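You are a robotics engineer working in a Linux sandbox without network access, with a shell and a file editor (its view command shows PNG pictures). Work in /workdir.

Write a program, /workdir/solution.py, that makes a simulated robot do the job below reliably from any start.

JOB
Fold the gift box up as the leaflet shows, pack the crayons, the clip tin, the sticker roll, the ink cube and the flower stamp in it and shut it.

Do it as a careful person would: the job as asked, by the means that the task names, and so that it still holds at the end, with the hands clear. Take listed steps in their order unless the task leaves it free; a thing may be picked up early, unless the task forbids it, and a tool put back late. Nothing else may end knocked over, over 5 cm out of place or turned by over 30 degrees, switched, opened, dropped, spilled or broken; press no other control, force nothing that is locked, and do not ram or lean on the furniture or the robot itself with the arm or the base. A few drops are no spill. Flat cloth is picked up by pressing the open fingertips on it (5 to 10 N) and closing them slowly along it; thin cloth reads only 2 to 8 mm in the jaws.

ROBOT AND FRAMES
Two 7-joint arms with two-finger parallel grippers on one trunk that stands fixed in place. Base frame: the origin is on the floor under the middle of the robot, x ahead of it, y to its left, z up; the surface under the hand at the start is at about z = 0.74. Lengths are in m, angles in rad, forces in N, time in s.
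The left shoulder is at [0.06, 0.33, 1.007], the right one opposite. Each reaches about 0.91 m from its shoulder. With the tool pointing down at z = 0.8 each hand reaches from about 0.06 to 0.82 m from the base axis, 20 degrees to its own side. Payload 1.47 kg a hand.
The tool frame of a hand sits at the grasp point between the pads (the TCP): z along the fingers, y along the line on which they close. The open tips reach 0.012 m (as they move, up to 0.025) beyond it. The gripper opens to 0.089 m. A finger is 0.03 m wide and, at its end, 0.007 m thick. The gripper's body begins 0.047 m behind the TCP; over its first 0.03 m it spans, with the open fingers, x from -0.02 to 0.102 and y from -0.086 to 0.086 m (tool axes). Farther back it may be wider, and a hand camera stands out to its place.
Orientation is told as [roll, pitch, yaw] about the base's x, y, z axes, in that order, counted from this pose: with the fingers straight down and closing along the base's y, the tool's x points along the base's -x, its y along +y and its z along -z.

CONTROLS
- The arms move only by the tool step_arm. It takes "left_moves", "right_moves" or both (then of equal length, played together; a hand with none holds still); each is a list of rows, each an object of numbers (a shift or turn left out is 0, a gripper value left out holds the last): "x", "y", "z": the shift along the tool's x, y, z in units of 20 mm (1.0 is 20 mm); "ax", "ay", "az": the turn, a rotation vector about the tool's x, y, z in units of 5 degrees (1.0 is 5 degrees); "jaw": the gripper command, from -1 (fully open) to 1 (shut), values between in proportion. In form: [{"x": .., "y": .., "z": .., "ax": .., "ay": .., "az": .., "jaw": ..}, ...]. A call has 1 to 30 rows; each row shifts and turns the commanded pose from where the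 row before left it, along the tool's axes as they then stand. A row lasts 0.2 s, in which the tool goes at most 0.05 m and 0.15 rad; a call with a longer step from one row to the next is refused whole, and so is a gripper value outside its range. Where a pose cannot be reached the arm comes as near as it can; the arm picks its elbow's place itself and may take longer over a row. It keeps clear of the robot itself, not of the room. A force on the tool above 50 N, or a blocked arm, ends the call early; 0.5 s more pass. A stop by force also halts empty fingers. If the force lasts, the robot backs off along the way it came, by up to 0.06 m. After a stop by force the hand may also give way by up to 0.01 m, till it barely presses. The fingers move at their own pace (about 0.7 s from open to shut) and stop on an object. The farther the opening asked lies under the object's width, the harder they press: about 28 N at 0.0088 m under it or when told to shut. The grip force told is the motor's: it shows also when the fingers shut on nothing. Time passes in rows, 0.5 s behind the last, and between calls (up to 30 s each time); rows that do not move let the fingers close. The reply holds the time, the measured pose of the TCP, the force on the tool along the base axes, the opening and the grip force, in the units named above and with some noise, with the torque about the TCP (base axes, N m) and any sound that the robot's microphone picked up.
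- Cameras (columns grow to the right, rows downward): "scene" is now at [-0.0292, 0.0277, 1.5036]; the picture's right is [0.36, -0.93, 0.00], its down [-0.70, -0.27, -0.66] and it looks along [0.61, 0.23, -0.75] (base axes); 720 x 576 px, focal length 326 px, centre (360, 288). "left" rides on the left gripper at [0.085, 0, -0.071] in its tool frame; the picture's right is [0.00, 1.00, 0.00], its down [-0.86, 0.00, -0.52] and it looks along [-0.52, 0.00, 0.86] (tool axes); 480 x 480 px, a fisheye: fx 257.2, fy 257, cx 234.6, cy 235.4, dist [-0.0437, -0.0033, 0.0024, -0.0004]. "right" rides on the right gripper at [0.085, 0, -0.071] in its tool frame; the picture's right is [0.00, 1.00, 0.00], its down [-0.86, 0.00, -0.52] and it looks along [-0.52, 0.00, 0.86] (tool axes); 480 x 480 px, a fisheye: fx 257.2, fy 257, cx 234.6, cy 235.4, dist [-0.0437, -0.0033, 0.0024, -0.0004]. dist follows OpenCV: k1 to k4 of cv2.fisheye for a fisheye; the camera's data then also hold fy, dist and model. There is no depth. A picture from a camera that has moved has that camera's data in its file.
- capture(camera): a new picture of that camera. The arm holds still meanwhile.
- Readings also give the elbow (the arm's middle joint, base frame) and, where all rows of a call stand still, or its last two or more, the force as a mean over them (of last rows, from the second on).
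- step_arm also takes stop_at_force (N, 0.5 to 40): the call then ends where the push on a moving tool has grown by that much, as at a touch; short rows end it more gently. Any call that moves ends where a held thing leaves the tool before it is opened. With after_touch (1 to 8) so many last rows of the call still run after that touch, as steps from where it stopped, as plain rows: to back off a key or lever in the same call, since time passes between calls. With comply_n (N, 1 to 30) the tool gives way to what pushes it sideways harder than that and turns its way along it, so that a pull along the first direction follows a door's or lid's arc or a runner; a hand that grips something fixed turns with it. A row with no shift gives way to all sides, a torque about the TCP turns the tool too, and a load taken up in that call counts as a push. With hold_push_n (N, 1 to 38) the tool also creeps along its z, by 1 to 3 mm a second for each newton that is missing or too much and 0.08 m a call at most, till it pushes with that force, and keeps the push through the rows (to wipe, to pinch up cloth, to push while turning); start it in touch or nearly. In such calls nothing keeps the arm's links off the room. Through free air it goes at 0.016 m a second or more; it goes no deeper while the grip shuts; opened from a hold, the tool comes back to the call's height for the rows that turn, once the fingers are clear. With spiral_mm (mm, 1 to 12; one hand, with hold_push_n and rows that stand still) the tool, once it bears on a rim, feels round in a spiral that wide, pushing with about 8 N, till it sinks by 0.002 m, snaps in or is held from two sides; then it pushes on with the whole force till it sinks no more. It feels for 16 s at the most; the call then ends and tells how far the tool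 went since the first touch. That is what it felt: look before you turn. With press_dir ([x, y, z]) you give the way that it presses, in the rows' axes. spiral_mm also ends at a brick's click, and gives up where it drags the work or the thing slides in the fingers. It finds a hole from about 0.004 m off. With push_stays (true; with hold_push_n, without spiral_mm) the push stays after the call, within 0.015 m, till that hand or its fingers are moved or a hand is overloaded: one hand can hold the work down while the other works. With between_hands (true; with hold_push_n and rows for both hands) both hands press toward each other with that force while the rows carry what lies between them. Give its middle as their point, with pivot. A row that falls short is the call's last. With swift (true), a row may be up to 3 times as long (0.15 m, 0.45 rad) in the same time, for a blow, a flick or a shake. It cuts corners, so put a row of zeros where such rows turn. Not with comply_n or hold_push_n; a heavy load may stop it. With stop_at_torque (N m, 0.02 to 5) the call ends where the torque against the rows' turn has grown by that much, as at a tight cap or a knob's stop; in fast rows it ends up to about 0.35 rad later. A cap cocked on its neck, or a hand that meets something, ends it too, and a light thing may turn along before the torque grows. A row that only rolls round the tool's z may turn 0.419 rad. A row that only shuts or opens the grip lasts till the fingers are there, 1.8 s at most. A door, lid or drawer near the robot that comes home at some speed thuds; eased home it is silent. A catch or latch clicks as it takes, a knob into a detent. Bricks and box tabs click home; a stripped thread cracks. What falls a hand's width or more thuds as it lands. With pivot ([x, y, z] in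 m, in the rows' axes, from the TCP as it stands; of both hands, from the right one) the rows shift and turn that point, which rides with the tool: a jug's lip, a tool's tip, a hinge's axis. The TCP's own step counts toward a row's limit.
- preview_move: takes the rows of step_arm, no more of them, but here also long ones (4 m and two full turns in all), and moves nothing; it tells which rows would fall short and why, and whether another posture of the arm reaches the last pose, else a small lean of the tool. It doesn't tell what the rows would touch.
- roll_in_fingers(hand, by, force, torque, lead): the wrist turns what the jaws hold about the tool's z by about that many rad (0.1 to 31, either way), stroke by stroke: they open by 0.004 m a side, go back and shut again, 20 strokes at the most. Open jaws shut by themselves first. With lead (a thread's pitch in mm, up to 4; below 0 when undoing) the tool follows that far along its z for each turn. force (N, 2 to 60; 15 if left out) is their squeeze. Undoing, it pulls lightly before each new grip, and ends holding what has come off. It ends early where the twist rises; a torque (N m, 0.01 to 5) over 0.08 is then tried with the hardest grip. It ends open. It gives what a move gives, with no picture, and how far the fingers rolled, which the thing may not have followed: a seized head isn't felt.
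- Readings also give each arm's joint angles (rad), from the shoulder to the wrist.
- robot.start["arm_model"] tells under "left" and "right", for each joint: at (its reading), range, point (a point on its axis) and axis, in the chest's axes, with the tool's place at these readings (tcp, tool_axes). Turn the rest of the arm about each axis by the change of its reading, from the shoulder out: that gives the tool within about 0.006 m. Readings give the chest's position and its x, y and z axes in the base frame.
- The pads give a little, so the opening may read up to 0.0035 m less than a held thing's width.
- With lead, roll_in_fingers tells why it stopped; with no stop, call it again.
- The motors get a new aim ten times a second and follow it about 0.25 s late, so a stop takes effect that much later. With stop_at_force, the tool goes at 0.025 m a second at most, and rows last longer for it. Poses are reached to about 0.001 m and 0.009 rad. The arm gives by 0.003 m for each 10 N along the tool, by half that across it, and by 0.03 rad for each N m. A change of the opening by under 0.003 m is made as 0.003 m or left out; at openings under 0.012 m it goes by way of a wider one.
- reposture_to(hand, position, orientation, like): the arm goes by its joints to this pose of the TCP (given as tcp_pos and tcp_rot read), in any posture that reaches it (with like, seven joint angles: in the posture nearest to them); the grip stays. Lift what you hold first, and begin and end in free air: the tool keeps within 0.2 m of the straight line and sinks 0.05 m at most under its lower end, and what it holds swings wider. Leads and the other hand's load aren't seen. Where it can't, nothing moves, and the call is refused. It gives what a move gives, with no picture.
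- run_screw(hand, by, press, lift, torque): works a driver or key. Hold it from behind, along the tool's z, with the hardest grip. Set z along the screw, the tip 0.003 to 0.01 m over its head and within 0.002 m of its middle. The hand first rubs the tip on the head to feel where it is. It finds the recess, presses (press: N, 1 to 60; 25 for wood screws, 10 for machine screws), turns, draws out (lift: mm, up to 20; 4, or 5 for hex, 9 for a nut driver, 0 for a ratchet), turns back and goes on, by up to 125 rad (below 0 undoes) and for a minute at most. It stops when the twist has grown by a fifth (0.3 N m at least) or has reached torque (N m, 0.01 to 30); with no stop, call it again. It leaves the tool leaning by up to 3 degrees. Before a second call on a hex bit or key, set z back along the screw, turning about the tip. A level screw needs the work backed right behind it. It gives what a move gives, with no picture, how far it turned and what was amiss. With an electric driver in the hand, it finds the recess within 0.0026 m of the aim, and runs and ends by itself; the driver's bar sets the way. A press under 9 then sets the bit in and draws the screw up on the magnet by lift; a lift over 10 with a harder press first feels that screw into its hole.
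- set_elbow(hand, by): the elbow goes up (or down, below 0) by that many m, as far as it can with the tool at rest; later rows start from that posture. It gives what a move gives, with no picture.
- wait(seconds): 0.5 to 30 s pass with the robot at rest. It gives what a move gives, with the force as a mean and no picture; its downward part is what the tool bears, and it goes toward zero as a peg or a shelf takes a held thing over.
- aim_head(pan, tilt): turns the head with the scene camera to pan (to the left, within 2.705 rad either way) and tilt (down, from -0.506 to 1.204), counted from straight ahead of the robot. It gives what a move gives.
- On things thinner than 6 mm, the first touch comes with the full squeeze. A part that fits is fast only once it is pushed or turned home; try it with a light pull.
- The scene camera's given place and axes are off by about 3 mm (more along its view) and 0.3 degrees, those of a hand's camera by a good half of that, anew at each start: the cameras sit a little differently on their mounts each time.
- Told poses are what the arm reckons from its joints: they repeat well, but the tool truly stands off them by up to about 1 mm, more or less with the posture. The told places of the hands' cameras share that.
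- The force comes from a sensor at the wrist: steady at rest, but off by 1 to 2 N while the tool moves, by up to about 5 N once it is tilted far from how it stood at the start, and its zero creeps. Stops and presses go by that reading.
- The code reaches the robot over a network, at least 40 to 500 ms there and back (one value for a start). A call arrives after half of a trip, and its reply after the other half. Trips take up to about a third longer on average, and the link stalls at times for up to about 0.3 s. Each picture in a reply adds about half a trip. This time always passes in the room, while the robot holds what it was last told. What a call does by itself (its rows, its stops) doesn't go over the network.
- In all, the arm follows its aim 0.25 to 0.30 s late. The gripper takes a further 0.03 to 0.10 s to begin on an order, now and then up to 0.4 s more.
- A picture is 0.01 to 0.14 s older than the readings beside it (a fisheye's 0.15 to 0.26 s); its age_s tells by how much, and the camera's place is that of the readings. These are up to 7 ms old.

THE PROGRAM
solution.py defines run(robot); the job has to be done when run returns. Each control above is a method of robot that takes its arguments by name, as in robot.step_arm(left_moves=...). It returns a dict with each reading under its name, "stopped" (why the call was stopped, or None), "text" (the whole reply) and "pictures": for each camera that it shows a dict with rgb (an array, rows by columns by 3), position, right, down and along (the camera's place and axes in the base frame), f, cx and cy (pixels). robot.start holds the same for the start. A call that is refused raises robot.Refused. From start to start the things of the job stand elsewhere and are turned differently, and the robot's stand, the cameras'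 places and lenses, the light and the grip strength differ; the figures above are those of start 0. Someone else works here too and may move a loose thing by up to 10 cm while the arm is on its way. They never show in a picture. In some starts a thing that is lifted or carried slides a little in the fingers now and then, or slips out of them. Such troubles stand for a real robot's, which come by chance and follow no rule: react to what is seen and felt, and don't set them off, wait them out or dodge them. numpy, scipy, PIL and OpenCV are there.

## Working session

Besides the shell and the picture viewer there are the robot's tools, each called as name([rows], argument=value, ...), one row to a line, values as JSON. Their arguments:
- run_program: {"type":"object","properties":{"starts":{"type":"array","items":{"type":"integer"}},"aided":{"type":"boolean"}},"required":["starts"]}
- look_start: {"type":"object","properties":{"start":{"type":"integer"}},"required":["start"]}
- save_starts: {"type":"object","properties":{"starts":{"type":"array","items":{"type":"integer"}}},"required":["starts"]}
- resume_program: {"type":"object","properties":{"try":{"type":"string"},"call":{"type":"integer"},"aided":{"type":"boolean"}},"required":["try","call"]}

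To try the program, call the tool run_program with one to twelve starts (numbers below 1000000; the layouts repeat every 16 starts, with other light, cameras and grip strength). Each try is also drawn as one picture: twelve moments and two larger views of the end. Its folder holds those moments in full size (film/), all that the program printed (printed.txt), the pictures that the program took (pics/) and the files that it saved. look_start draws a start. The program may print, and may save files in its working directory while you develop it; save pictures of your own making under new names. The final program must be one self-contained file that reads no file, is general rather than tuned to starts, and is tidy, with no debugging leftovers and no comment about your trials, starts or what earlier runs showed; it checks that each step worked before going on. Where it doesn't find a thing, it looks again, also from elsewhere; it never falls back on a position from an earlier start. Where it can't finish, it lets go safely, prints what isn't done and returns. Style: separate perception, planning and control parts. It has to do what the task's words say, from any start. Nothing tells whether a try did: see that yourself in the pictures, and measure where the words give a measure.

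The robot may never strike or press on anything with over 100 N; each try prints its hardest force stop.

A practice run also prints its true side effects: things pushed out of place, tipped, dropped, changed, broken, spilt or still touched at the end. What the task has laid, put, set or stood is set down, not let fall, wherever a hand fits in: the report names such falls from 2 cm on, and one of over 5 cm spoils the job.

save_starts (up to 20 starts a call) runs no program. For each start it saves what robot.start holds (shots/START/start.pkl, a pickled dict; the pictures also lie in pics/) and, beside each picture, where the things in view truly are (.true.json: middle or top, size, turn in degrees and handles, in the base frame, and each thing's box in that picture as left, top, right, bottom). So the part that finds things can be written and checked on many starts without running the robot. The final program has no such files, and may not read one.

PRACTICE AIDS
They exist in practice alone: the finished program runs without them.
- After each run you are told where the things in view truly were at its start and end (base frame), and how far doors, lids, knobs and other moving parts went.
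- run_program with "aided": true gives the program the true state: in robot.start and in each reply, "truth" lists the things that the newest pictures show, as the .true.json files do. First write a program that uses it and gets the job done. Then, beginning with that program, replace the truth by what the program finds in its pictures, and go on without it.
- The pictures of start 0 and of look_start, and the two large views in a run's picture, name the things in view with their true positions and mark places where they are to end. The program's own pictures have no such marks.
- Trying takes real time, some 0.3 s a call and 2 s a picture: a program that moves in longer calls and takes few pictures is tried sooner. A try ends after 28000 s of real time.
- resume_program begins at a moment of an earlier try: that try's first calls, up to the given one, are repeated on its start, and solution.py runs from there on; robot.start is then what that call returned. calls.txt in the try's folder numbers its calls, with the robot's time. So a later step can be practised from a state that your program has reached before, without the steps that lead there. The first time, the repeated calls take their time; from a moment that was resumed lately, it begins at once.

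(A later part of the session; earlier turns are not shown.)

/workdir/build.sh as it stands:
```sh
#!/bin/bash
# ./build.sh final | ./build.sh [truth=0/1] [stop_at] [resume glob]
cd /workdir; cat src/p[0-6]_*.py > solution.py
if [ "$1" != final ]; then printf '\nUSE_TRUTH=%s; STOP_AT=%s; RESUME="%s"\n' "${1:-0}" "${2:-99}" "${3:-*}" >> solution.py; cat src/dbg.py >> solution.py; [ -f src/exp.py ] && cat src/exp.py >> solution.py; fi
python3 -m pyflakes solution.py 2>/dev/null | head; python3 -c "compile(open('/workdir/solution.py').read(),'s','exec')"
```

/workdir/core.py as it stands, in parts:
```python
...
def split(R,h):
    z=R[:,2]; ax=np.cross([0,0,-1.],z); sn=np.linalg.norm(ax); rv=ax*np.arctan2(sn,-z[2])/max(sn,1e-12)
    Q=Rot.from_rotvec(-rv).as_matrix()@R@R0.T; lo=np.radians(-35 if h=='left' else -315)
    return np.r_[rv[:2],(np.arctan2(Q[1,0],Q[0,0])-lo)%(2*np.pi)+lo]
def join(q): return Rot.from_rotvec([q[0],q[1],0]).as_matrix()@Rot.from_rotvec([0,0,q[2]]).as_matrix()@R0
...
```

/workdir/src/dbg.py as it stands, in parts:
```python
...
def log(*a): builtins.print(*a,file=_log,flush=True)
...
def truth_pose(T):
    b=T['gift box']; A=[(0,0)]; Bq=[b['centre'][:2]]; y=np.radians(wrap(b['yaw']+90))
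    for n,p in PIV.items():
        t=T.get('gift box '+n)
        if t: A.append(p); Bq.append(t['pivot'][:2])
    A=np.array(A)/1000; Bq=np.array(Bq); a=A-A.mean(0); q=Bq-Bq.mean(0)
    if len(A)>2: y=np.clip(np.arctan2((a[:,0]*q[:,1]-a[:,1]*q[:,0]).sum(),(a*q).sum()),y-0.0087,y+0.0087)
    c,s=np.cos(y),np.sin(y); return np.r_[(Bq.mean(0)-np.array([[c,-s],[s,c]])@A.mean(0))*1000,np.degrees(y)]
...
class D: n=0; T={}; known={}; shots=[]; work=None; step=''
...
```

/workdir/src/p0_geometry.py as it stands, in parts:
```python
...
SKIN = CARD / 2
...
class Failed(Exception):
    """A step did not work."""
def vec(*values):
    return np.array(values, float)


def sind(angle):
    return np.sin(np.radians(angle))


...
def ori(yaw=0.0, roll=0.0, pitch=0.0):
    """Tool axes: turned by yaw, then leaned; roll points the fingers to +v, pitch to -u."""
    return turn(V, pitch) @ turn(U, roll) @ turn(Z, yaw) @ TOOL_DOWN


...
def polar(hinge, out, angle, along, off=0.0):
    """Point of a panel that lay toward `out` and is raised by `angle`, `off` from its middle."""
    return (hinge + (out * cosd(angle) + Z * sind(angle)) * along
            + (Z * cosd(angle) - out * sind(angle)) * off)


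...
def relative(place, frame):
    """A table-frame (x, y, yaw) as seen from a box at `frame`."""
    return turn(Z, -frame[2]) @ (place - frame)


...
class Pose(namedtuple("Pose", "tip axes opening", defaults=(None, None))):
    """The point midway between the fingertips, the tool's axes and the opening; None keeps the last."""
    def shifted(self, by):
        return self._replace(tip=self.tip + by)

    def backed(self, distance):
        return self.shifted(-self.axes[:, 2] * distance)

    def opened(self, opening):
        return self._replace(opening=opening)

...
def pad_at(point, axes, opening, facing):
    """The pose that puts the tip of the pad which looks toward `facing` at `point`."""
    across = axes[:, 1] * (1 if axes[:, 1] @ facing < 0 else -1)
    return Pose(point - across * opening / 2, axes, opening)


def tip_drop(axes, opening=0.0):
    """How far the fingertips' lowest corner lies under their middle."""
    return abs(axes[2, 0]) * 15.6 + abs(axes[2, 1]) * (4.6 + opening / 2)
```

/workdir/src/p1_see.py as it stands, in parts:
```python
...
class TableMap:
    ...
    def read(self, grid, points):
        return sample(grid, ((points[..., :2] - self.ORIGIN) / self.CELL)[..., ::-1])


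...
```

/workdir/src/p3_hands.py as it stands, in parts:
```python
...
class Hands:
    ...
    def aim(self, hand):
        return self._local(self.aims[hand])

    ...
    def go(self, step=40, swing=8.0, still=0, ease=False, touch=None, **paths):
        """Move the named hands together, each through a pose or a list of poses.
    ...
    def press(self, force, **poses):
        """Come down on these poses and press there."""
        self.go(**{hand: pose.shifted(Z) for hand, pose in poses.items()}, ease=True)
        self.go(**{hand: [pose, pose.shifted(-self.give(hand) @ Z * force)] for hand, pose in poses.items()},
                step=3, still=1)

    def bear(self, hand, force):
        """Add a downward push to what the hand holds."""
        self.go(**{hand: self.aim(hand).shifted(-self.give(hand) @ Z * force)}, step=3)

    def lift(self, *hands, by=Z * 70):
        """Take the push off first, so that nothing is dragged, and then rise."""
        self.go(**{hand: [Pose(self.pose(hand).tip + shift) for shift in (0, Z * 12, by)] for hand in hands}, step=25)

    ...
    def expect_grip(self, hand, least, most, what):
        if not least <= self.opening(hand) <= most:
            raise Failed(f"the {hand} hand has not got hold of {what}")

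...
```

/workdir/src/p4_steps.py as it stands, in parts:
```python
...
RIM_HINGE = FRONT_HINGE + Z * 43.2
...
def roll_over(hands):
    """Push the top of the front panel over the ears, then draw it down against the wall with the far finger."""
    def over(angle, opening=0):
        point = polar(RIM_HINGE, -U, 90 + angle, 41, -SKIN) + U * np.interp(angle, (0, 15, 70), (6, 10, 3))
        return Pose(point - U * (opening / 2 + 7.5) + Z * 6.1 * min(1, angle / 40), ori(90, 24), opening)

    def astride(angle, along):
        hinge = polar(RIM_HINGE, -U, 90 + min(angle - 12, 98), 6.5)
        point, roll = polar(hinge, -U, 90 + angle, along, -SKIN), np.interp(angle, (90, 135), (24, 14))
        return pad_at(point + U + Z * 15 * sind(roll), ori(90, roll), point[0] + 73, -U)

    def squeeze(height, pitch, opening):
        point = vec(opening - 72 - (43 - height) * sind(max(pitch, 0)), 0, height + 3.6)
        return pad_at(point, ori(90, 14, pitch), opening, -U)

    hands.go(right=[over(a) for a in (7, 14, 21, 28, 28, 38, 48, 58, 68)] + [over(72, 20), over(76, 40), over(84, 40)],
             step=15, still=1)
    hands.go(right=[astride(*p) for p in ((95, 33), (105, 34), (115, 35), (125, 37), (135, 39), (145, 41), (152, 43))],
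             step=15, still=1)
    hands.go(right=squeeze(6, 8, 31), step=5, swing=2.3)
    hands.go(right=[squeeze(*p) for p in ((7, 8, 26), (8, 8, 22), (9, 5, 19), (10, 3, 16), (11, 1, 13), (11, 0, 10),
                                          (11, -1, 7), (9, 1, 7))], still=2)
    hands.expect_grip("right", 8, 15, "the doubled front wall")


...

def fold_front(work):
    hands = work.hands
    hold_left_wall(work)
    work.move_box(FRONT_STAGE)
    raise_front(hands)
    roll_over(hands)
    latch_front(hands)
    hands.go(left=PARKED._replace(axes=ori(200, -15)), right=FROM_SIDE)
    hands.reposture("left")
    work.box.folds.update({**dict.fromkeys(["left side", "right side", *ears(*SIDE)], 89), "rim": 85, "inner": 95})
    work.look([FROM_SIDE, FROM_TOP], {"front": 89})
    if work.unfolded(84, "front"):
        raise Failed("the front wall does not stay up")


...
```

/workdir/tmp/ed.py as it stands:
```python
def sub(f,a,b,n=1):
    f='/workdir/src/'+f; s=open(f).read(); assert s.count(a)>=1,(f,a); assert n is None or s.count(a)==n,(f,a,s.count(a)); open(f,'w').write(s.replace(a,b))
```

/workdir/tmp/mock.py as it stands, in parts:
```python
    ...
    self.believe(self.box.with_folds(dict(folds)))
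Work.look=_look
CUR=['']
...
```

View /workdir/runs/055_start5/film.png

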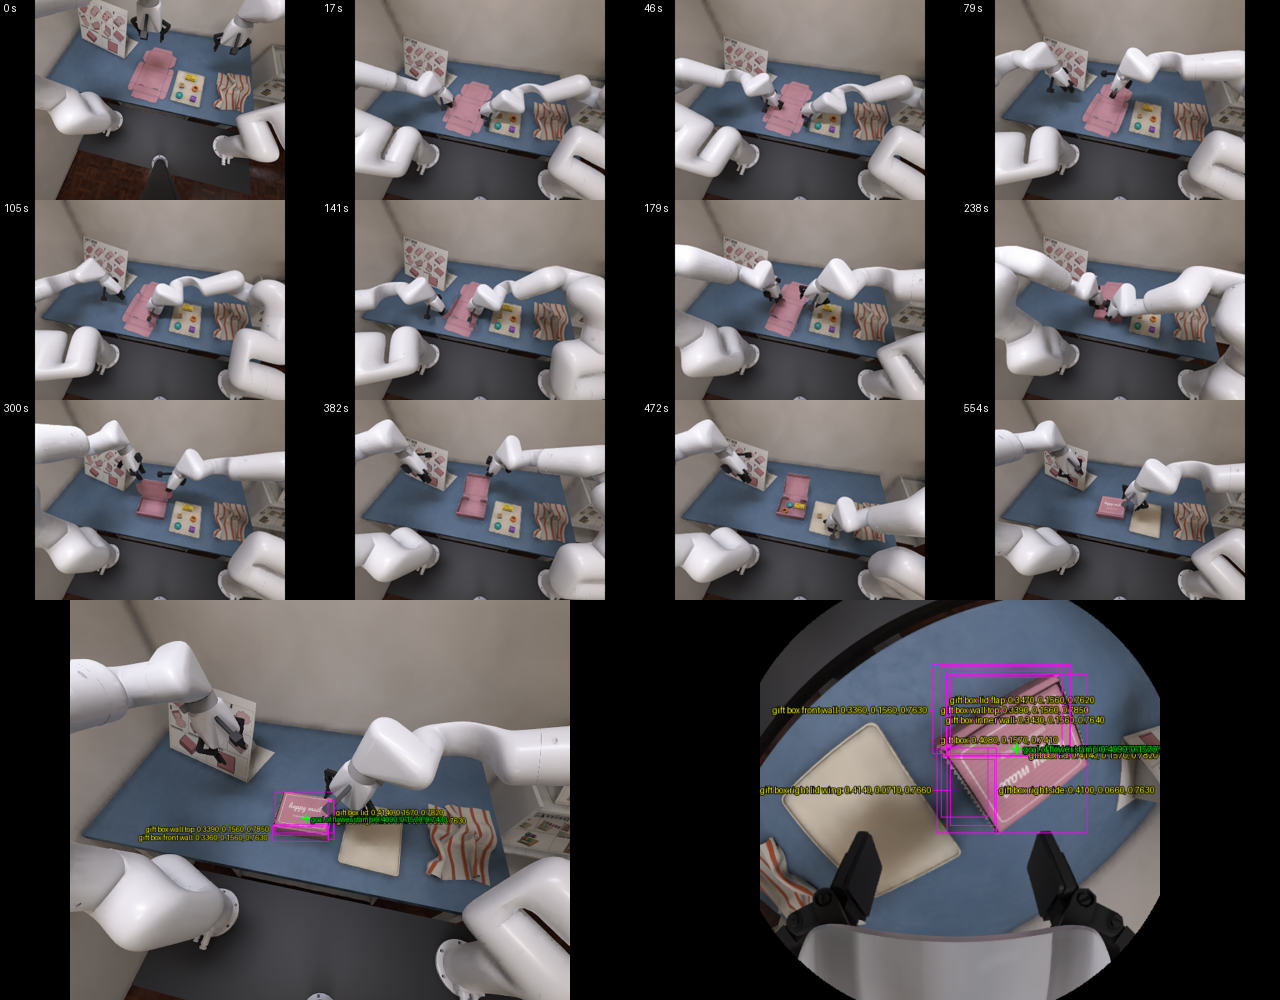

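```bash
cd /workdir; sed -i 's/^Work.look=_look/Work.look=_look; Work.move_box=lambda *a:None/' tmp/mock.py; for s in 1 9 5 4; do echo == $s; sed -n '/STEP 5/,/STEP 6/p' runs/055_start$s/log.txt | sed -E 's/ (B|S[LR]|e[LR]B)=[-0-9]+//g; s/<fold_front//' | grep -v "raise_front\|let_go\|withdraw" | cut -c1-175; done
```

```text
== 1
== STEP 5 fold and latch the front wall from call 99 t=216
#100 move_box |l 2.2,39.1,16.4 F 0.6,0.1,1.9 o2.9 | eLF=86 eRF=84 box 6,-53 y10 t0
#106 roll_over |l 11.1,92.0,15.9 F 0.2,-0.1,8.7 o3.1 |r -52.0,0.8,60.5 F 0.4,0.9,4.3 o40.0 | F=91 I=13 T=66 eLF=96 eRF=99 box 1,0 y1 t0
#107 roll_over |l 12.2,93.3,16.3 F 3.0,0.3,-0.6 o3.1 |r -55.4,3.4,36.4 F -3.3,-0.4,0.1 o30.7 | F=91 I=27 T=93 eLF=92 eRF=92 box 2,2 y1 t0
    !! stopped in row 7 (right hand): the force on the tool passed its limit at 50 N (the readings are from after the stop); the commanded pose is now the measured one
== TROUBLE fold and latch the front wall Failed('stopped in row 7 (right hand): the force on the tool passed its limit at 50 N (the readings are from after the stop); the comm
== END calls 114 t=261
== 9
== STEP 5 fold and latch the front wall from call 98 t=224
#99 move_box |l 9.2,92.0,16.0 F -0.0,0.1,0.2 o2.9 | eLF=82 eRF=81 box 4,0 y3 t0
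#105 roll_over |r -52.7,0.4,60.9 F 0.0,0.9,4.6 o40.3 | F=91 I=13 T=62 eLF=95 eRF=99 box 3,-2 y0 t0
#106 roll_over |l 12.2,90.9,15.5 F 0.9,-0.1,6.5 o3.2 |r -55.7,1.9,16.7 F -1.8,0.3,7.5 o30.4 | F=91 I=46 T=98 eLF=92 eRF=92 box 3,-1 y0 t0
#107 roll_over |l 11.8,90.6,15.5 F 0.9,-0.4,6.0 o3.2 |r -59.1,1.2,14.7 F 0.1,2.3,3.4 o30.4 | F=91 I=54 T=98 eLF=92 eRF=92 box 2,-1 y0 t0
#108 roll_over |l 11.4,89.8,15.5 F 0.2,-1.3,4.8 o3.2 |r -66.2,0.5,16.6 F -0.4,0.0,4.9 o11.5 | F=90 I=106 T=70 eLF=90 eRF=90 box 2,-2 y-0 t0
#109 bear<latch_front |l 11.4,89.8,15.5 F 1.8,-0.8,3.3 o3.2 |r -66.5,0.5,16.4 F -0.8,-0.9,14.1 o11.2 | F=90 I=106 T=70 eLF=90 eRF=90 box 2,-2 y-0 t0
#110 latch_front |l -67.0,72.3,78.1 F 0.0,0.1,-0.2 o0.0 |r -66.5,0.5,16.3 F -0.9,-1.0,13.9 o11.2 | F=90 I=107 T=70 eLF=90 eRF=90 box 2,-2 y-0 t0
#111 press<latch_front |l -66.7,57.4,50.0 F 0.0,-0.9,2.0 o0.0 |r -66.5,0.5,16.3 F -0.9,-0.2,13.4 o11.2 | F=90 I=107 T=70 eLF=90 eRF=90 box 2,-2 y-0 t0
#112 press<latch_front |l -66.6,57.6,48.3 F 0.1,-1.8,13.9 o0.0 |r -66.6,0.6,16.3 F -0.8,-0.1,13.2 o10.8 | F=90 I=107 T=70 eLF=90 eRF=90 box 2,-2 y-0 t0
#113 latch_front |l -66.7,57.7,48.3 F -0.7,-1.4,14.5 o0.0 |r -68.6,-0.2,12.2 F 1.7,-0.4,0.2 o14.4 | F=90 I=107 T=70 eLF=90 eRF=90 box 2,-2 y-0 t0
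#114 latch_front |l -66.8,57.9,48.3 F -1.7,-1.0,15.3 o0.0 |r -67.8,-0.0,12.7 F 3.0,-0.9,0.1 o11.2 | F=90 I=108 T=70 eLF=90 eRF=90 box 1,-3 y-1 t0
#115 latch_front |l -66.9,57.9,48.3 F -1.1,-0.6,14.6 o0.0 |r -69.9,0.0,12.7 F 0.0,0.1,0.2 o18.0 | F=90 I=108 T=70 eLF=90 eRF=90 box 1,-3 y-1 t0
#116 latch_front |l -67.0,58.0,48.3 F -1.5,-1.0,14.8 o0.0 |r -68.5,-0.5,13.2 F 2.5,0.5,0.3 o11.2 | F=90 I=108 T=70 eLF=90 eRF=90 box -0,-3 y-1 t0
#117 latch_front |l -67.0,58.0,48.3 F -2.1,-0.9,14.8 o0.0 |r -69.5,0.4,13.2 F 0.2,0.1,0.0 o23.9 | F=90 I=108 T=70 eLF=90 eRF=90 box -0,-3 y-1 t0
#118 latch_front |l -66.9,58.0,48.3 F -1.6,-0.8,15.0 o0.0 |r -68.8,0.2,13.0 F 2.4,0.9,0.7 o11.2 | F=90 I=108 T=70 eLF=90 eRF=90 box -0,-3 y-1 t0
#119 bear<latch_front |l -67.0,58.0,48.1 F -2.5,-2.4,22.0 o0.0 |r -68.9,0.2,13.0 F 2.9,1.5,0.7 o11.2 | F=90 I=108 T=70 eLF=90 eRF=90 box -0,-3 y-1 t0
#120 latch_front |l -67.1,58.1,48.3 F -2.9,-2.1,22.2 o0.0 |r -68.0,-15.7,76.1 F 0.4,-0.2,0.2 o30.1 | F=90 I=108 T=70 eLF=90 eRF=90 box -0,-3 y-1 t0
#121 lift<latch_front |l -67.1,97.9,107.7 F 0.3,0.4,0.2 o0.0 | F=90 I=108 T=70 eLF=90 eRF=90 box -0,-3 y-1 t0
== TROUBLE fold and latch the front wall Failed('the tabs do not click into their slots')
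== END calls 128 t=296
== 5
== STEP 5 fold and latch the front wall from call 97 t=215
#98 move_box |l -7.4,72.5,16.2 F -0.3,0.4,0.2 o2.7 | eLF=83 eRF=83 box 0,-19 y12 t0
#104 roll_over |l 11.9,91.5,16.1 F 0.9,-0.1,9.5 o3.2 |r -53.8,1.6,60.8 F -0.8,0.8,3.9 o40.5 | F=91 I=16 T=62 eLF=99 eRF=99 box 2,-0 y1 t0
#105 roll_over |r -56.0,3.4,15.8 F -2.1,0.1,0.2 o30.4 | F=91 I=49 T=98 eLF=92 eRF=92 box 2,1 y1 t0
    !! stopped in row 8 (right hand): the held thing left the tool; the commanded pose is now the measured one
#106 roll_over |l 12.2,91.3,15.9 F 3.3,-0.4,0.7 o3.2 |r -56.9,2.8,14.5 F -1.6,1.5,5.3 o29.6 | F=91 I=51 T=98 eLF=92 eRF=92 box 1,0 y1 t0
#107 roll_over |l 11.0,91.1,15.9 F 0.6,-2.0,3.2 o3.2 |r -61.3,2.0,13.3 F -0.7,3.6,0.3 o30.8 | F=91 I=56 T=98 eLF=91 eRF=91 box -0,-0 y0 t0
#108 roll_over |r -68.6,1.2,15.3 F -1.0,2.4,3.1 o11.2 | F=90 I=107 T=70 eLF=90 eRF=90 box -1,-1 y0 t0
#109 bear<latch_front |l 10.6,90.5,15.8 F 2.2,-2.4,0.2 o3.2 |r -69.1,1.2,15.1 F -1.9,1.4,11.3 o10.4 | F=90 I=109 T=70 eLF=90 eRF=90 box -1,-1 y0 t0
#110 latch_front |l -67.3,73.4,79.3 F -0.3,0.2,0.2 o0.0 |r -69.1,1.0,13.8 F -0.9,1.8,8.8 o9.5 | F=90 I=103 T=78 eLF=90 eRF=90 box -1,-1 y0 t0
#111 press<latch_front |l -67.2,58.4,49.6 F -0.4,0.0,-0.1 o0.0 |r -69.1,1.0,13.7 F -0.9,2.0,8.6 o9.5 | F=90 I=102 T=79 eLF=90 eRF=90 box -1,-1 y0 t0
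#112 press<latch_front |l -66.8,58.4,47.6 F -0.5,-0.4,8.8 o0.0 |r -69.0,1.0,13.5 F -0.8,2.4,8.4 o9.5 | F=90 I=101 T=80 eLF=90 eRF=90 box -1,-1 y0 t0
    !! heard: click, click
#113 latch_front |l -66.8,58.4,47.6 F -0.7,-0.2,8.9 o0.0 |r -69.3,0.4,12.4 F -0.1,0.0,-0.4 o13.9 | F=90 I=99 T=80 eLF=90 eRF=90 box -1,-1 y0 t0
#114 bear<latch_front |l -66.8,58.4,47.3 F 0.2,-1.0,15.8 o0.0 | F=90 I=98 T=81 eLF=90 eRF=90 box -1,-1 y0 t0
#115 latch_front |l -66.6,58.4,47.2 F 0.3,-0.3,15.4 o0.0 |r -67.8,-15.2,75.8 F -0.5,0.2,-0.4 o29.9 | F=90 I=96 T=83 eLF=90 eRF=90 box -1,-1 y0 t0
#116 lift<latch_front |l -67.0,98.7,107.6 F 0.0,0.4,-0.1 o0.0 | F=89 I=96 T=83 eLF=90 eRF=90 box -1,-1 y0 t0
#117 fold_front<f |l -26.4,210.7,144.4 F -0.5,0.1,0.2 o0.0 |r -9.4,-131.3,181.9 F -0.7,0.0,-0.6 o78.9 | F=89 I=96 T=83 eLF=90 eRF=90 box -1,-1 y0 t0
#118 fold_front<f |l -19.2,229.7,150.4 F 0.1,0.5,0.1 o0.0 |r 0.7,-150.1,199.0 F -0.4,0.2,-0.8 o87.2 | I=96 T=83 eLF=90 eRF=90 box -1,-1 y0 t0
#119 reposture | I=96 T=83 eLF=90 eRF=90 box -1,-1 y0 t0
#120 look |r 0.7,-149.7,199.0 F -0.3,0.2,-0.9 o87.2 | I=96 T=83 eLF=90 eRF=90 box -1,-1 y0 t0
#122 look |r 45.5,-51.7,194.1 F -0.5,0.0,-0.5 o87.2 | F=89 I=96 T=83 eRF=90 box -1,-1 y0 t0
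#124 reposture<set_right_elbow | F=89 I=96 T=83 eRF=90 box -1,-1 y0 t0
  LOOK fold and latch the front wall views 2 err [ 1.4 -0.2 -0.1] sup 0.81 F 87/89(0.7) 0.5s
== STEP 6 fold back wall, wings and tuck from call 124 t=278
== 4
== STEP 5 fold and latch the front wall from call 98 t=213
#99 move_box |l 5.0,96.2,16.0 F 0.2,-0.2,0.2 o2.9 | eLF=83 eRF=83 box -6,4 y0 t0
#105 roll_over |l 11.8,92.0,16.0 F 3.0,-0.4,4.3 o3.2 |r -53.8,0.7,60.9 F 1.9,0.1,4.8 o40.3 | F=91 I=16 T=59 eLF=96 eRF=99 box 1,0 y1 t0
#106 roll_over |l 11.8,92.2,16.0 F 2.3,-0.2,6.5 o3.2 |r -56.2,1.7,14.9 F -0.2,0.5,5.9 o30.4 | F=91 I=48 T=98 eLF=92 eRF=92 box 1,1 y0 t0
#107 roll_over |l 11.2,91.6,16.0 F 1.3,-0.9,5.6 o3.2 |r -60.4,0.6,13.4 F 2.5,1.4,2.3 o30.7 | F=91 I=55 T=98 eLF=91 eRF=91 box 0,0 y0 t0
#108 roll_over |l 10.2,91.0,16.0 F -0.9,-1.4,6.0 o2.9 |r -68.3,0.1,15.6 F 2.1,0.9,3.9 o12.8 | F=90 I=104 T=70 eLF=90 eRF=90 box -2,-1 y-0 t0
#109 bear<latch_front |l 10.2,91.0,16.0 F -0.6,-1.5,5.6 o2.9 |r -69.1,0.2,15.6 F 1.4,0.3,13.0 o11.2 | F=90 I=107 T=70 eLF=90 eRF=90 box -2,-1 y-0 t0
#110 latch_front |l -67.7,72.5,79.1 F -1.0,-0.8,0.6 o0.0 |r -69.3,0.3,15.5 F 0.6,-0.2,13.3 o10.9 | F=90 I=107 T=70 eLF=90 eRF=90 box -2,-1 y-0 t0
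#111 press<latch_front |l -66.7,57.3,49.9 F -0.8,-0.5,1.2 o0.0 |r -69.4,0.3,15.5 F 1.1,0.3,12.7 o10.9 | F=90 I=108 T=70 eLF=90 eRF=90 box -2,-1 y-0 t0
#112 press<latch_front |l -66.4,57.4,48.3 F -1.1,-1.9,12.0 o0.0 |r -69.4,0.3,15.4 F 1.6,0.6,12.5 o10.9 | F=90 I=108 T=70 eLF=90 eRF=90 box -2,-1 y-0 t0
#113 latch_front |l -66.6,57.5,48.2 F -1.4,-2.6,11.9 o0.0 |r -69.8,-0.1,13.0 F 1.2,-0.1,0.0 o14.1 | F=90 I=108 T=70 eLF=90 eRF=90 box -2,-1 y-1 t0
#114 latch_front |l -66.5,57.6,48.2 F -1.1,-2.6,11.8 o0.0 |r -69.8,-0.3,13.6 F 0.8,0.0,-0.1 o10.9 | F=90 I=108 T=70 eLF=90 eRF=90 box -2,-1 y-0 t0
#115 latch_front |l -66.5,57.6,48.2 F -1.3,-2.6,11.9 o0.0 |r -70.0,-0.2,13.1 F 1.2,-0.1,-0.2 o17.9 | F=90 I=108 T=70 eLF=90 eRF=90 box -2,-1 y-1 t0
#116 latch_front |l -66.3,57.7,48.1 F -0.7,-2.4,11.2 o0.0 |r -70.1,-0.4,13.6 F 0.7,0.0,-0.1 o9.6 | F=90 I=109 T=71 eLF=90 eRF=90 box -2,-0 y-0 t0
#117 latch_front |l -66.7,57.8,47.3 F 0.0,-2.4,9.0 o0.0 |r -70.2,-0.3,13.1 F 1.1,-0.3,0.0 o23.7 | F=89 I=98 T=82 eLF=90 eRF=90 box -2,-0 y-0 t0
    !! heard: click, click
#118 bear<latch_front |l -66.6,57.8,46.9 F 0.3,-1.6,15.3 o0.0 | F=89 I=97 T=82 eLF=90 eRF=90 box -2,-0 y-0 t0
#119 latch_front |l -66.7,57.9,46.9 F 0.0,-1.7,15.8 o0.0 |r -68.7,-16.4,76.1 F 1.0,-0.2,0.1 o29.4 | F=89 I=97 T=82 eLF=90 eRF=90 box -2,-0 y-0 t0
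#120 lift<latch_front |l -67.1,97.3,106.7 F -0.5,-0.7,0.2 o0.0 | F=89 I=97 T=82 eLF=90 eRF=90 box -2,-0 y-0 t0
#121 fold_front<f |l -26.8,210.8,144.0 F -0.4,-0.5,0.4 o0.0 |r -10.4,-130.8,183.1 F 1.7,-0.2,0.2 o81.6 | F=89 I=97 T=82 eLF=90 eRF=90 box -2,-0 y-0 t0
#122 fold_front<f |l -19.9,229.8,149.8 F -0.5,-0.2,0.2 o0.0 |r -0.7,-149.3,199.5 F 1.2,-0.2,0.1 o87.7 | F=89 I=97 T=82 eLF=90 eRF=90 box -2,-0 y-0 t0
#123 reposture | F=89 I=97 T=82 eLF=90 eRF=90 box -2,-0 y-0 t0
#124 look |r -0.5,-149.8,199.8 F 1.7,-0.3,0.1 o87.7 | F=89 I=97 T=82 eLF=90 eRF=90 box -2,-0 y-0 t0
#126 look |r 44.7,-51.7,194.5 F 1.8,-0.4,0.0 o87.7 | F=89 I=97 T=82 eRF=90 box -2,-0 y-0 t0
#128 reposture<set_right_elbow | F=89 I=97 T=82 eRF=90 box -2,-0 y-0 t0
  LOOK fold and latch the front wall views 2 err [ 0.4 -0.4  0.1] sup 0.92 F 88/89(1.0) 0.5s
== STEP 6 fold back wall, wings and tuck from call 128 t=278
```

```bash
cd /workdir; cat > /tmp/e.py <<'EOF'
exec(open('/workdir/tmp/ed.py').read())
sub('p4_steps.py','ori(90, roll), point[0] + 73, -U)','ori(90, roll), point[0] + np.interp(angle, (105, 125), (79, 73)), -U)')
sub('p4_steps.py','[over(72, 20), over(76, 40), over(84, 40)]','[over(72, 23), over(76, 46), over(84, 46)]')
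EOF
python3 /tmp/e.py
cat > src/exp.py <<'EOF'
import inspect
def _variant():
    L=open('/workdir/tmp/variant.txt').read().split(); open('/workdir/tmp/variant.txt','w').write(' '.join(L[1:])); return L[0]
def _angs(h):
    k=D.known; return 'F=%.1f T=%.1f I=%.1f sum=%.1f'%(k['front'],k['rim'],k['inner'],k['front']+k['rim']+k['inner']-90)+' eL%.0f eR%.0f SR%.0f'%(k['left front ear'],k['right front ear'],k['right side'])+(' box %.1f,%.1f,%.1f'%tuple(relative(truth_pose(D.T),h.place)) if 'gift box' in D.T else '') if 'rim' in k else ''
def roll_over(hands):
    def over(angle, opening=0):
        point = polar(RIM_HINGE, -U, 90 + angle, 41, -SKIN) + U * np.interp(angle, (0, 15, 70), (6, 10, 3))
        return Pose(point - U * (opening / 2 + 7.5) + Z * 6.1 * min(1, angle / 40), ori(90, 24), opening)
    def astride(angle, along):
        hinge = polar(RIM_HINGE, -U, 90 + min(angle - 12, 98), 6.5)
        point, roll = polar(hinge, -U, 90 + angle, along, -SKIN), np.interp(angle, (90, 135), (24, 14))
        return pad_at(point + U + Z * 15 * sind(roll), ori(90, roll), point[0] + np.interp(angle, (105, 125), (79, 73)), -U)
    def squeeze(height, pitch, opening, shut=None):
        point = vec(opening - 72 - (43 - height) * sind(max(pitch, 0)), 0, height + 3.6)
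        p=pad_at(point, ori(90, 14, pitch), opening, -U)
        return p if shut is None else p.opened(shut)
    hands.go(right=[over(a) for a in (7, 14, 21, 28, 28, 38, 48, 58, 68)] + [over(72, 23), over(76, 46), over(84, 46)], step=15, still=1)
    hands.go(right=[astride(*p) for p in ((95, 33), (105, 34), (115, 35), (125, 37), (135, 39), (145, 41), (152, 43))], step=15, still=1)
    hands.go(right=squeeze(6, 8, 31), step=5, swing=2.3)
    v=_variant(); log('variant',v)
    S={'a':[[(6,8,26),(6,8,22)],[(7,6,19)],[(8,5,16)],[(9,4,14)],[(10,3,11,7)],[(10,3,11,0)],[(13,3,11,0)],[(13,0,10,0)]],
       'b':[[(5,8,26),(5,8,22)],[(5,6,19)],[(6,4,16)],[(8,2,13)],[(10,1,10,0)],[(14,1,10,0)],[(14,-2,10,0)],[(14,3,10,0)]]}[v]
    for g in S: hands.go(right=[squeeze(*p) for p in g], still=1)
    raise SystemExit
EOF
./build.sh 0 99 '055*'; echo a b > tmp/variant.txt; grep "STEP 5" runs/055*/log.txt
```

```text
runs/055_start1/log.txt:== STEP 5 fold and latch the front wall from call 99 t=216
runs/055_start4/log.txt:== STEP 5 fold and latch the front wall from call 98 t=213
runs/055_start5/log.txt:== STEP 5 fold and latch the front wall from call 97 t=215
runs/055_start9/log.txt:== STEP 5 fold and latch the front wall from call 98 t=224
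```

resume_program(try="055_start9", call=98, aided=true)

```text
start 9: the program ran to its end; ended at 259 s after 18 calls; force stops 0; side effects: swap front is still touched; swap inner is still touched; swap left side is still touched; picture: runs/056_start9/film.png
truly, at the start (base frame, m): gift box middle [0.616, 0.32, 0.741], turned -86.0 degrees; crayons middle [0.454, -0.032, 0.753], turned 110.0 degrees; gift box inside top [0.617, 0.32, 0.743], turned -86.0 degrees; clip tin middle [0.609, -0.011, 0.753], turned 124.0 degrees; sticker roll middle [0.503, 0.04, 0.753], turned 114.0 degrees; ink cube middle [0.572, 0.071, 0.753], turned 108.0 degrees; flower stamp middle [0.54, -0.042, 0.754], turned 122.0 degrees; gift box left front ear middle [0.512, 0.426, 0.741], turned to -0.0 degrees (shut 90.0, open 0.0); gift box front wall middle [0.523, 0.314, 0.741], turned to -0.0 degrees (shut 90.0, open 0.0); gift box wall top middle [0.498, 0.312, 0.741], turned to -0.0 degrees (shut 90.0, open 0.0); gift box inner wall middle [0.473, 0.31, 0.741], turned to 0.0 degrees (shut 90.0, open 0.0); cream goods tray middle [0.522, -0.001, 0.745], turned 114.0 degrees; gift box left side middle [0.607, 0.433, 0.741], turned to 0.0 degrees (shut 90.0, open 0.0); gift box right front ear middle [0.529, 0.201, 0.741], turned to -0.0 degrees (shut 90.0, open 0.0); gift box left back ear middle [0.7, 0.44, 0.741], turned to 0.0 degrees (shut 90.0, open 0.0); gift box back wall middle [0.709, 0.327, 0.741], turned to -0.0 degrees (shut 90.0, open 0.0)
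truly, at the end (base frame, m): gift box middle [0.432, 0.282, 0.742], turned -90.0 degrees; crayons middle [0.454, -0.032, 0.753], turned 110.0 degrees; gift box inside top [0.433, 0.282, 0.743], turned -90.0 degrees; clip tin middle [0.609, -0.011, 0.753], turned 124.0 degrees; sticker roll middle [0.503, 0.04, 0.753], turned 114.0 degrees; ink cube middle [0.572, 0.071, 0.753], turned 108.0 degrees; flower stamp middle [0.54, -0.042, 0.754], turned 122.0 degrees; gift box wall top middle [0.363, 0.283, 0.786], turned to 69.2 degrees (shut 90.0, open 0.0); gift box inner wall middle [0.366, 0.283, 0.766], turned to 110.8 degrees (shut 90.0, open 0.0); gift box front wall middle [0.36, 0.283, 0.763], turned to 90.0 degrees (shut 90.0, open 0.0); gift box left side middle [0.432, 0.374, 0.763], turned to 89.8 degrees (shut 90.0, open 0.0); gift box right front ear middle [0.363, 0.218, 0.764], turned to 89.6 degrees (shut 90.0, open 0.0); gift box left back ear middle [0.5, 0.35, 0.763], turned to 88.6 degrees (shut 90.0, open 0.0); gift box left front ear middle [0.363, 0.347, 0.763], turned to 89.6 degrees (shut 90.0, open 0.0); gift box right side middle [0.432, 0.191, 0.763], turned to 88.9 degrees (shut 90.0, open 0.0); gift box back wall middle [0.525, 0.282, 0.742], turned to 0.0 degrees (shut 90.0, open 0.0)
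truly, parts that move: gift box left front ear turns from 90 (shut) to 0 (open) degrees: -0 at the start, -71.6 to 159.2 on the way, 89.6 at the end; gift box front wall turns from 90 (shut) to 0 (open) degrees: -0 at the start, -0 to 90.6 on the way, 90 at the end; gift box wall top turns from 90 (shut) to 0 (open) degrees: -0 at the start, -0 to 98.2 on the way, 69.2 at the end; gift box inner wall turns from 90 (shut) to 0 (open) degrees: 0 at the start, 0 to 110.8 on the way, 110.8 at the end; gift box left side turns from 90 (shut) to 0 (open) degrees: 0 at the start, -0.1 to 158.8 on the way, 89.8 at the end; gift box right front ear turns from 90 (shut) to 0 (open) degrees: -0 at the start, -59.9 to 157.2 on the way, 89.6 at the end; gift box left back ear turns from 90 (shut) to 0 (open) degrees: 0 at the start, -71.5 to 171.1 on the way, 88.6 at the end; gift box back wall turns from 90 (shut) to 0 (open) degrees: -0 at the start, -0.3 to 12.1 on the way, 0 at the end
```

resume_program(try="055_start9", call=98, aided=true)

```text
start 9: the program ran to its end; ended at 259 s after 17 calls; force stops 0; side effects: swap front is still touched; swap inner is still touched; swap left side is still touched; picture: runs/057_start9/film.png
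truly, at the start (base frame, m): gift box middle [0.616, 0.32, 0.741], turned -86.0 degrees; crayons middle [0.454, -0.032, 0.753], turned 110.0 degrees; gift box inside top [0.617, 0.32, 0.743], turned -86.0 degrees; clip tin middle [0.609, -0.011, 0.753], turned 124.0 degrees; sticker roll middle [0.503, 0.04, 0.753], turned 114.0 degrees; ink cube middle [0.572, 0.071, 0.753], turned 108.0 degrees; flower stamp middle [0.54, -0.042, 0.754], turned 122.0 degrees; gift box left front ear middle [0.512, 0.426, 0.741], turned to -0.0 degrees (shut 90.0, open 0.0); gift box front wall middle [0.523, 0.314, 0.741], turned to -0.0 degrees (shut 90.0, open 0.0); gift box wall top middle [0.498, 0.312, 0.741], turned to -0.0 degrees (shut 90.0, open 0.0); gift box inner wall middle [0.473, 0.31, 0.741], turned to 0.0 degrees (shut 90.0, open 0.0); cream goods tray middle [0.522, -0.001, 0.745], turned 114.0 degrees; gift box left side middle [0.607, 0.433, 0.741], turned to 0.0 degrees (shut 90.0, open 0.0); gift box right front ear middle [0.529, 0.201, 0.741], turned to -0.0 degrees (shut 90.0, open 0.0); gift box left back ear middle [0.7, 0.44, 0.741], turned to 0.0 degrees (shut 90.0, open 0.0); gift box back wall middle [0.709, 0.327, 0.741], turned to -0.0 degrees (shut 90.0, open 0.0)
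truly, at the end (base frame, m): gift box middle [0.431, 0.281, 0.743], turned -90.0 degrees; gift box inside top [0.433, 0.281, 0.744], turned -90.0 degrees; gift box wall top middle [0.364, 0.282, 0.787], turned to 72.2 degrees (shut 90.0, open 0.0); gift box inner wall middle [0.367, 0.282, 0.767], turned to 108.0 degrees (shut 90.0, open 0.0); gift box front wall middle [0.36, 0.282, 0.765], turned to 90.6 degrees (shut 90.0, open 0.0); gift box left side middle [0.432, 0.373, 0.764], turned to 89.8 degrees (shut 90.0, open 0.0); gift box right front ear middle [0.363, 0.217, 0.766], turned to 90.0 degrees (shut 90.0, open 0.0); gift box left back ear middle [0.5, 0.348, 0.763], turned to 88.6 degrees (shut 90.0, open 0.0); gift box left front ear middle [0.363, 0.346, 0.764], turned to 90.0 degrees (shut 90.0, open 0.0); gift box right side middle [0.431, 0.189, 0.765], turned to 88.3 degrees (shut 90.0, open 0.0); gift box back wall middle [0.525, 0.281, 0.742], turned to 0.6 degrees (shut 90.0, open 0.0); gift box right back ear middle [0.502, 0.213, 0.765], turned to 84.2 degrees (shut 90.0, open 0.0); gift box left lid wing middle [0.616, 0.384, 0.742], turned to 0.3 degrees (shut 90.0, open 0.0); gift box lid middle [0.613, 0.281, 0.742], turned to -0.0 degrees (shut 90.0, open 0.0); gift box right lid wing middle [0.615, 0.178, 0.747], turned to 15.5 degrees (shut 90.0, open 0.0); gift box lid flap middle [0.696, 0.281, 0.742], turned to -0.0 degrees (shut 90.0, open 0.0)
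truly, parts that move: gift box left front ear turns from 90 (shut) to 0 (open) degrees: -0 at the start, -0 to 92.5 on the way, 90 at the end; gift box front wall turns from 90 (shut) to 0 (open) degrees: -0 at the start, -0 to 90.7 on the way, 90.6 at the end; gift box wall top turns from 90 (shut) to 0 (open) degrees: -0 at the start, -0 to 98.3 on the way, 72.2 at the end; gift box inner wall turns from 90 (shut) to 0 (open) degrees: 0 at the start, 0 to 110.6 on the way, 108 at the end; gift box left side turns from 90 (shut) to 0 (open) degrees: 0 at the start, 0 to 90.1 on the way, 89.8 at the end; gift box right front ear turns from 90 (shut) to 0 (open) degrees: -0 at the start, -0 to 99.1 on the way, 90 at the end; gift box left back ear turns from 90 (shut) to 0 (open) degrees: 0 at the start, 0 to 88.8 on the way, 88.6 at the end; gift box back wall turns from 90 (shut) to 0 (open) degrees: -0 at the start, -0.1 to 10.6 on the way, 0.6 at the end
```

```bash
cd /workdir; for d in $(ls -d runs/* | tail -2); do echo $d; grep -v "raise_front" $d/log.txt | sed 's/<fold_front//' | cut -c1-200; done
```

```text
runs/056_start9
resume (np.float64(0.09999999999998899), 5)
== STEP 5 fold and latch the front wall from call 98 t=224
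#99 move_box |l 9.1,92.7,15.9 F 0.2,0.0,0.3 o2.9 | F=0.5 T=-0.0 I=-0.0 sum=-89.5 eL82 eR81 SR82 box 4.0,0.7,2.9
#105 roll_over |r -52.9,-0.5,61.9 F 1.4,0.5,4.0 o46.4 | F=87.6 T=67.8 I=13.3 sum=78.7 eL89 eR95 SR84 box 1.8,-1.4,-0.2
#106 roll_over |r -56.0,2.8,19.1 F -1.5,0.3,-0.1 o30.1 | F=90.6 T=98.0 I=44.4 sum=143.0 eL90 eR92 SR91 box 2.8,-0.6,0.2
    !! stopped in row 8 (right hand): the held thing left the tool; the commanded pose is now the measured one
#107 roll_over |l 12.2,91.3,15.4 F 2.2,0.4,1.9 o3.2 |r -56.3,2.9,17.4 F -1.5,0.0,7.0 o29.2 | F=90.6 T=98.2 I=46.8 sum=145.6 eL90 eR91 SR91 box 3.0,-0.2,0.0
#108 roll_over |l 11.4,90.7,15.6 F 0.2,-0.8,4.6 o3.2 |r -59.4,1.1,15.4 F 1.3,1.4,3.5 o31.7 | F=90.6 T=97.9 I=52.5 sum=151.0 eL90 eR90 SR91 box 1.6,-1.2,-0.2
variant a
#109 roll_over |l 10.9,90.6,15.6 F -0.3,-1.1,5.7 o3.2 |r -62.1,1.2,15.9 F 3.0,1.9,3.9 o27.2 | F=90.6 T=95.8 I=59.5 sum=155.9 eL90 eR90 SR90 box 0.6,-1.4,-0.3
#110 roll_over |l 10.8,90.5,15.4 F -1.7,-1.1,5.8 o2.9 |r -63.1,1.4,16.0 F 2.9,3.3,3.9 o23.9 | F=90.6 T=88.1 I=70.7 sum=159.4 eL90 eR90 SR89 box 0.4,-1.2,-0.5
#111 roll_over |l 10.7,90.4,15.4 F -2.2,-2.0,5.4 o2.9 |r -63.9,1.3,16.3 F 2.5,4.2,2.1 o20.9 | F=90.6 T=80.7 I=82.0 sum=163.3 eL90 eR90 SR89 box 0.4,-1.4,-0.3
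#112 roll_over |l 10.8,90.4,15.4 F -1.4,-1.3,3.4 o2.9 |r -64.8,1.3,16.6 F 1.1,2.1,3.6 o18.4 | F=90.6 T=76.1 I=89.6 sum=166.3 eL90 eR90 SR89 box 0.4,-1.4,-0.3
#113 roll_over |l 11.3,90.7,15.4 F -0.1,-1.1,4.1 o2.9 |r -67.4,1.5,17.2 F -0.2,2.2,3.5 o11.2 | F=90.6 T=68.6 I=109.2 sum=178.4 eL91 eR91 SR89 box 1.0,-0.6,-0.5
#114 roll_over |l 11.5,90.7,15.4 F -0.1,-1.1,3.7 o3.2 |r -67.8,1.5,17.1 F -0.7,1.1,4.2 o10.1 | F=90.6 T=69.5 I=110.6 sum=180.7 eL90 eR90 SR89 box 1.4,-0.8,-0.2
#115 roll_over |l 11.5,90.6,15.6 F 1.1,-0.8,2.9 o3.2 |r -67.4,1.0,17.5 F -0.7,0.7,1.9 o9.5 | F=90.6 T=69.6 I=110.4 sum=180.6 eL90 eR90 SR89 box 1.6,-1.2,-0.2
#116 roll_over |l 11.4,90.3,15.4 F 0.6,-1.8,3.1 o3.2 |r -67.5,0.3,17.3 F -0.4,2.3,1.3 o9.2 | F=90.0 T=69.2 I=110.8 sum=180.0 eL90 eR90 SR89 box 1.8,-1.4,-0.2
== END calls 116 t=259
runs/057_start9
resume (np.float64(0.09999999999998899), 5)
== STEP 5 fold and latch the front wall from call 98 t=224
#99 move_box |l 9.2,92.6,15.9 F 0.1,0.2,0.2 o2.9 | F=0.5 T=-0.0 I=-0.0 sum=-89.5 eL82 eR81 SR82 box 4.0,-0.0,2.9
#105 roll_over |l 11.9,90.5,15.6 F 0.7,-0.2,6.5 o3.2 |r -56.4,-0.0,60.9 F 0.2,-0.6,4.6 o46.4 | F=90.7 T=62.0 I=13.0 sum=75.7 eL92 eR99 SR83 box 2.6,-1.4,0.3
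#106 roll_over |l 11.9,90.8,15.5 F 1.9,1.0,4.5 o3.2 |r -55.8,2.0,16.3 F -1.0,1.1,6.9 o30.4 | F=90.6 T=98.3 I=46.0 sum=144.9 eL90 eR92 SR91 box 2.6,-0.8,0.2
#107 roll_over |l 11.6,90.4,15.5 F 0.3,-0.3,6.4 o3.2 |r -59.4,0.8,14.4 F 1.3,2.3,3.3 o30.4 | F=90.6 T=98.0 I=54.0 sum=152.6 eL90 eR91 SR91 box 2.0,-1.2,0.0
variant b
#108 roll_over |l 11.2,90.2,15.6 F -2.4,-1.2,10.5 o3.2 |r -62.2,0.8,14.9 F 3.3,3.5,2.6 o25.9 | F=90.6 T=88.9 I=69.5 sum=159.0 eL90 eR90 SR89 box 1.4,-1.6,-0.3
#109 roll_over |l 11.3,90.2,15.6 F -1.0,-0.5,6.1 o2.9 |r -63.2,1.1,15.2 F 1.4,0.5,6.1 o22.3 | F=90.5 T=82.2 I=79.8 sum=162.5 eL90 eR90 SR89 box 1.4,-1.6,-0.3
#110 roll_over |l 11.3,90.3,15.6 F -1.0,-0.6,7.0 o2.9 |r -63.5,1.1,14.9 F 2.9,1.8,3.4 o20.0 | F=90.4 T=78.9 I=85.1 sum=164.4 eL90 eR90 SR89 box 1.4,-1.6,-0.3
#111 roll_over |l 11.1,90.3,15.6 F -0.9,-0.3,5.8 o2.9 |r -65.2,1.2,14.9 F 0.9,2.3,3.6 o16.4 | F=90.1 T=73.2 I=96.0 sum=169.3 eL90 eR90 SR88 box 0.8,-1.4,-0.5
#112 roll_over |l 11.6,90.3,15.6 F -0.2,-0.8,3.8 o3.2 |r -67.0,0.4,15.6 F 0.2,3.1,3.2 o9.2 | F=90.4 T=70.2 I=110.0 sum=180.6 eL90 eR90 SR88 box 2.0,-1.6,-0.2
#113 roll_over |l 11.5,90.0,15.5 F -0.5,-1.2,6.3 o3.2 |r -67.1,-0.1,16.1 F 1.5,3.1,-1.0 o9.2 | F=90.3 T=70.3 I=109.9 sum=180.5 eL90 eR90 SR88 box 2.0,-1.8,0.0
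#114 roll_over |l 11.1,89.2,15.6 F -1.7,-2.2,6.8 o3.2 |r -67.8,-0.3,16.1 F 1.4,3.5,-1.3 o9.5 | F=89.9 T=69.4 I=110.6 sum=179.9 eL90 eR90 SR88 box 1.4,-2.6,-0.3
#115 roll_over |l 11.2,89.2,16.0 F -0.3,-2.4,7.3 o3.2 |r -67.7,-0.3,17.3 F 1.6,2.9,-1.5 o9.5 | F=90.6 T=72.2 I=108.0 sum=180.8 eL90 eR90 SR88 box 1.4,-2.6,-0.3
== END calls 115 t=259
```

```bash
cd /workdir; cat > /tmp/e.py <<'EOF'
exec(open('/workdir/tmp/ed.py').read())
s=open('src/p4_steps.py').read()
a=s.index('    def squeeze(height, pitch, opening):\n        point = vec(opening - 72'); b=s.index('def fold_front')
s=s[:a]+'''    hands.go(right=[over(a) for a in (7, 14, 21, 28, 28, 38, 48, 58, 68)] + [over(72, 22), over(76, 43), over(84, 43)],
             step=15, still=1)
    hands.go(right=[astride(*p) for p in ((95, 33), (105, 34), (115, 35), (125, 37), (135, 39), (145, 41), (152, 43))],
             step=15, still=1)
    hands.go(right=round_front_wall(6, 8, 31), step=5, swing=2.3)
    hands.go(right=[round_front_wall(*p) for p in ((5, 8, 26), (5, 8, 22), (6, 6, 19), (7, 4, 16), (8, 2, 13))])


def round_front_wall(height, pitch, opening):
    """The fingers on both sides of the doubled wall, the far one pressing at this height."""
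    point = vec(opening - 72 - (43 - height) * sind(max(pitch, 0)), 0, height + 3.6)
    return pad_at(point, ori(90, 14, pitch), opening, -U)


def squeeze_front(hands):
    """Squeeze the doubled wall, rocking the hand, until it is so thin that its tabs stand over their slots."""
    for height, pitch in ((10, 1), (13, 3), (13, -1), (10, 3), (15, 1)):
        hands.go(right=round_front_wall(height, pitch, 10).opened(0), still=2)
        if hands.opening("right") < 9.9:
            break
    hands.expect_grip("right", 7, 14, "the doubled front wall")
    hands.bear("right", 8)


def latch_front(hands):
    """Press on the wall's top and ease the squeeze, until both tabs click into their slots."""
    def latched():
        return hands.clicks - clicks >= 2

    clicks, loose, squeezed = hands.clicks, hands.aim("left").opened(30), round_front_wall(10, 0, 10)
    top = Pose(vec(-67, 58, 46.5 + tip_drop(ori(180, -30))), ori(180, -30), 0)
    squeeze_front(hands)
    hands.go(left=[loose, loose.shifted(Z * 60), top.shifted(vec(0, 15, 30))])
    for opening in (14, 18, 14, 24):
        hands.press(12, left=top)
        hands.go(right=squeezed.opened(opening), still=3)
        if latched():
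            break
        hands.go(left=top.shifted(Z * 8), step=5)
        squeeze_front(hands)
    hands.bear("left", 8)
    hands.go(right=[squeezed.opened(30)] * 3 + [squeezed.opened(30).backed(65)])
    hands.lift("left", by=vec(0, 40, 60))
    if not latched():
        raise Failed("the tabs do not click into their slots")


'''+s[b:]
open('src/p4_steps.py','w').write(s)
EOF
python3 /tmp/e.py
python3 - <<'EOF'
s=open('/workdir/src/exp.py').read(); s=s[:s.index('def roll_over')]; open('/workdir/src/exp.py','w').write(s)
EOF
./build.sh 0 6 '055*'; cat > lg.sh <<'EOF'
#!/bin/bash
# lg.sh N [grep -v pattern] : logs of the last N runs
for d in $(ls -d /workdir/runs/* | tail -$1); do echo "== $d"; grep -v "${2:-XXXX}" $d/log.txt | sed -E "s/<[a-z_]+ / /; ${S:-}" | cut -c1-${W:-200}; grep -A30 Traceback $d/printed.txt | grep -v "^ *[~^]*$" | tail -7 | cut -c1-160; done
EOF
chmod +x lg.sh
```

```text
(no output)
```

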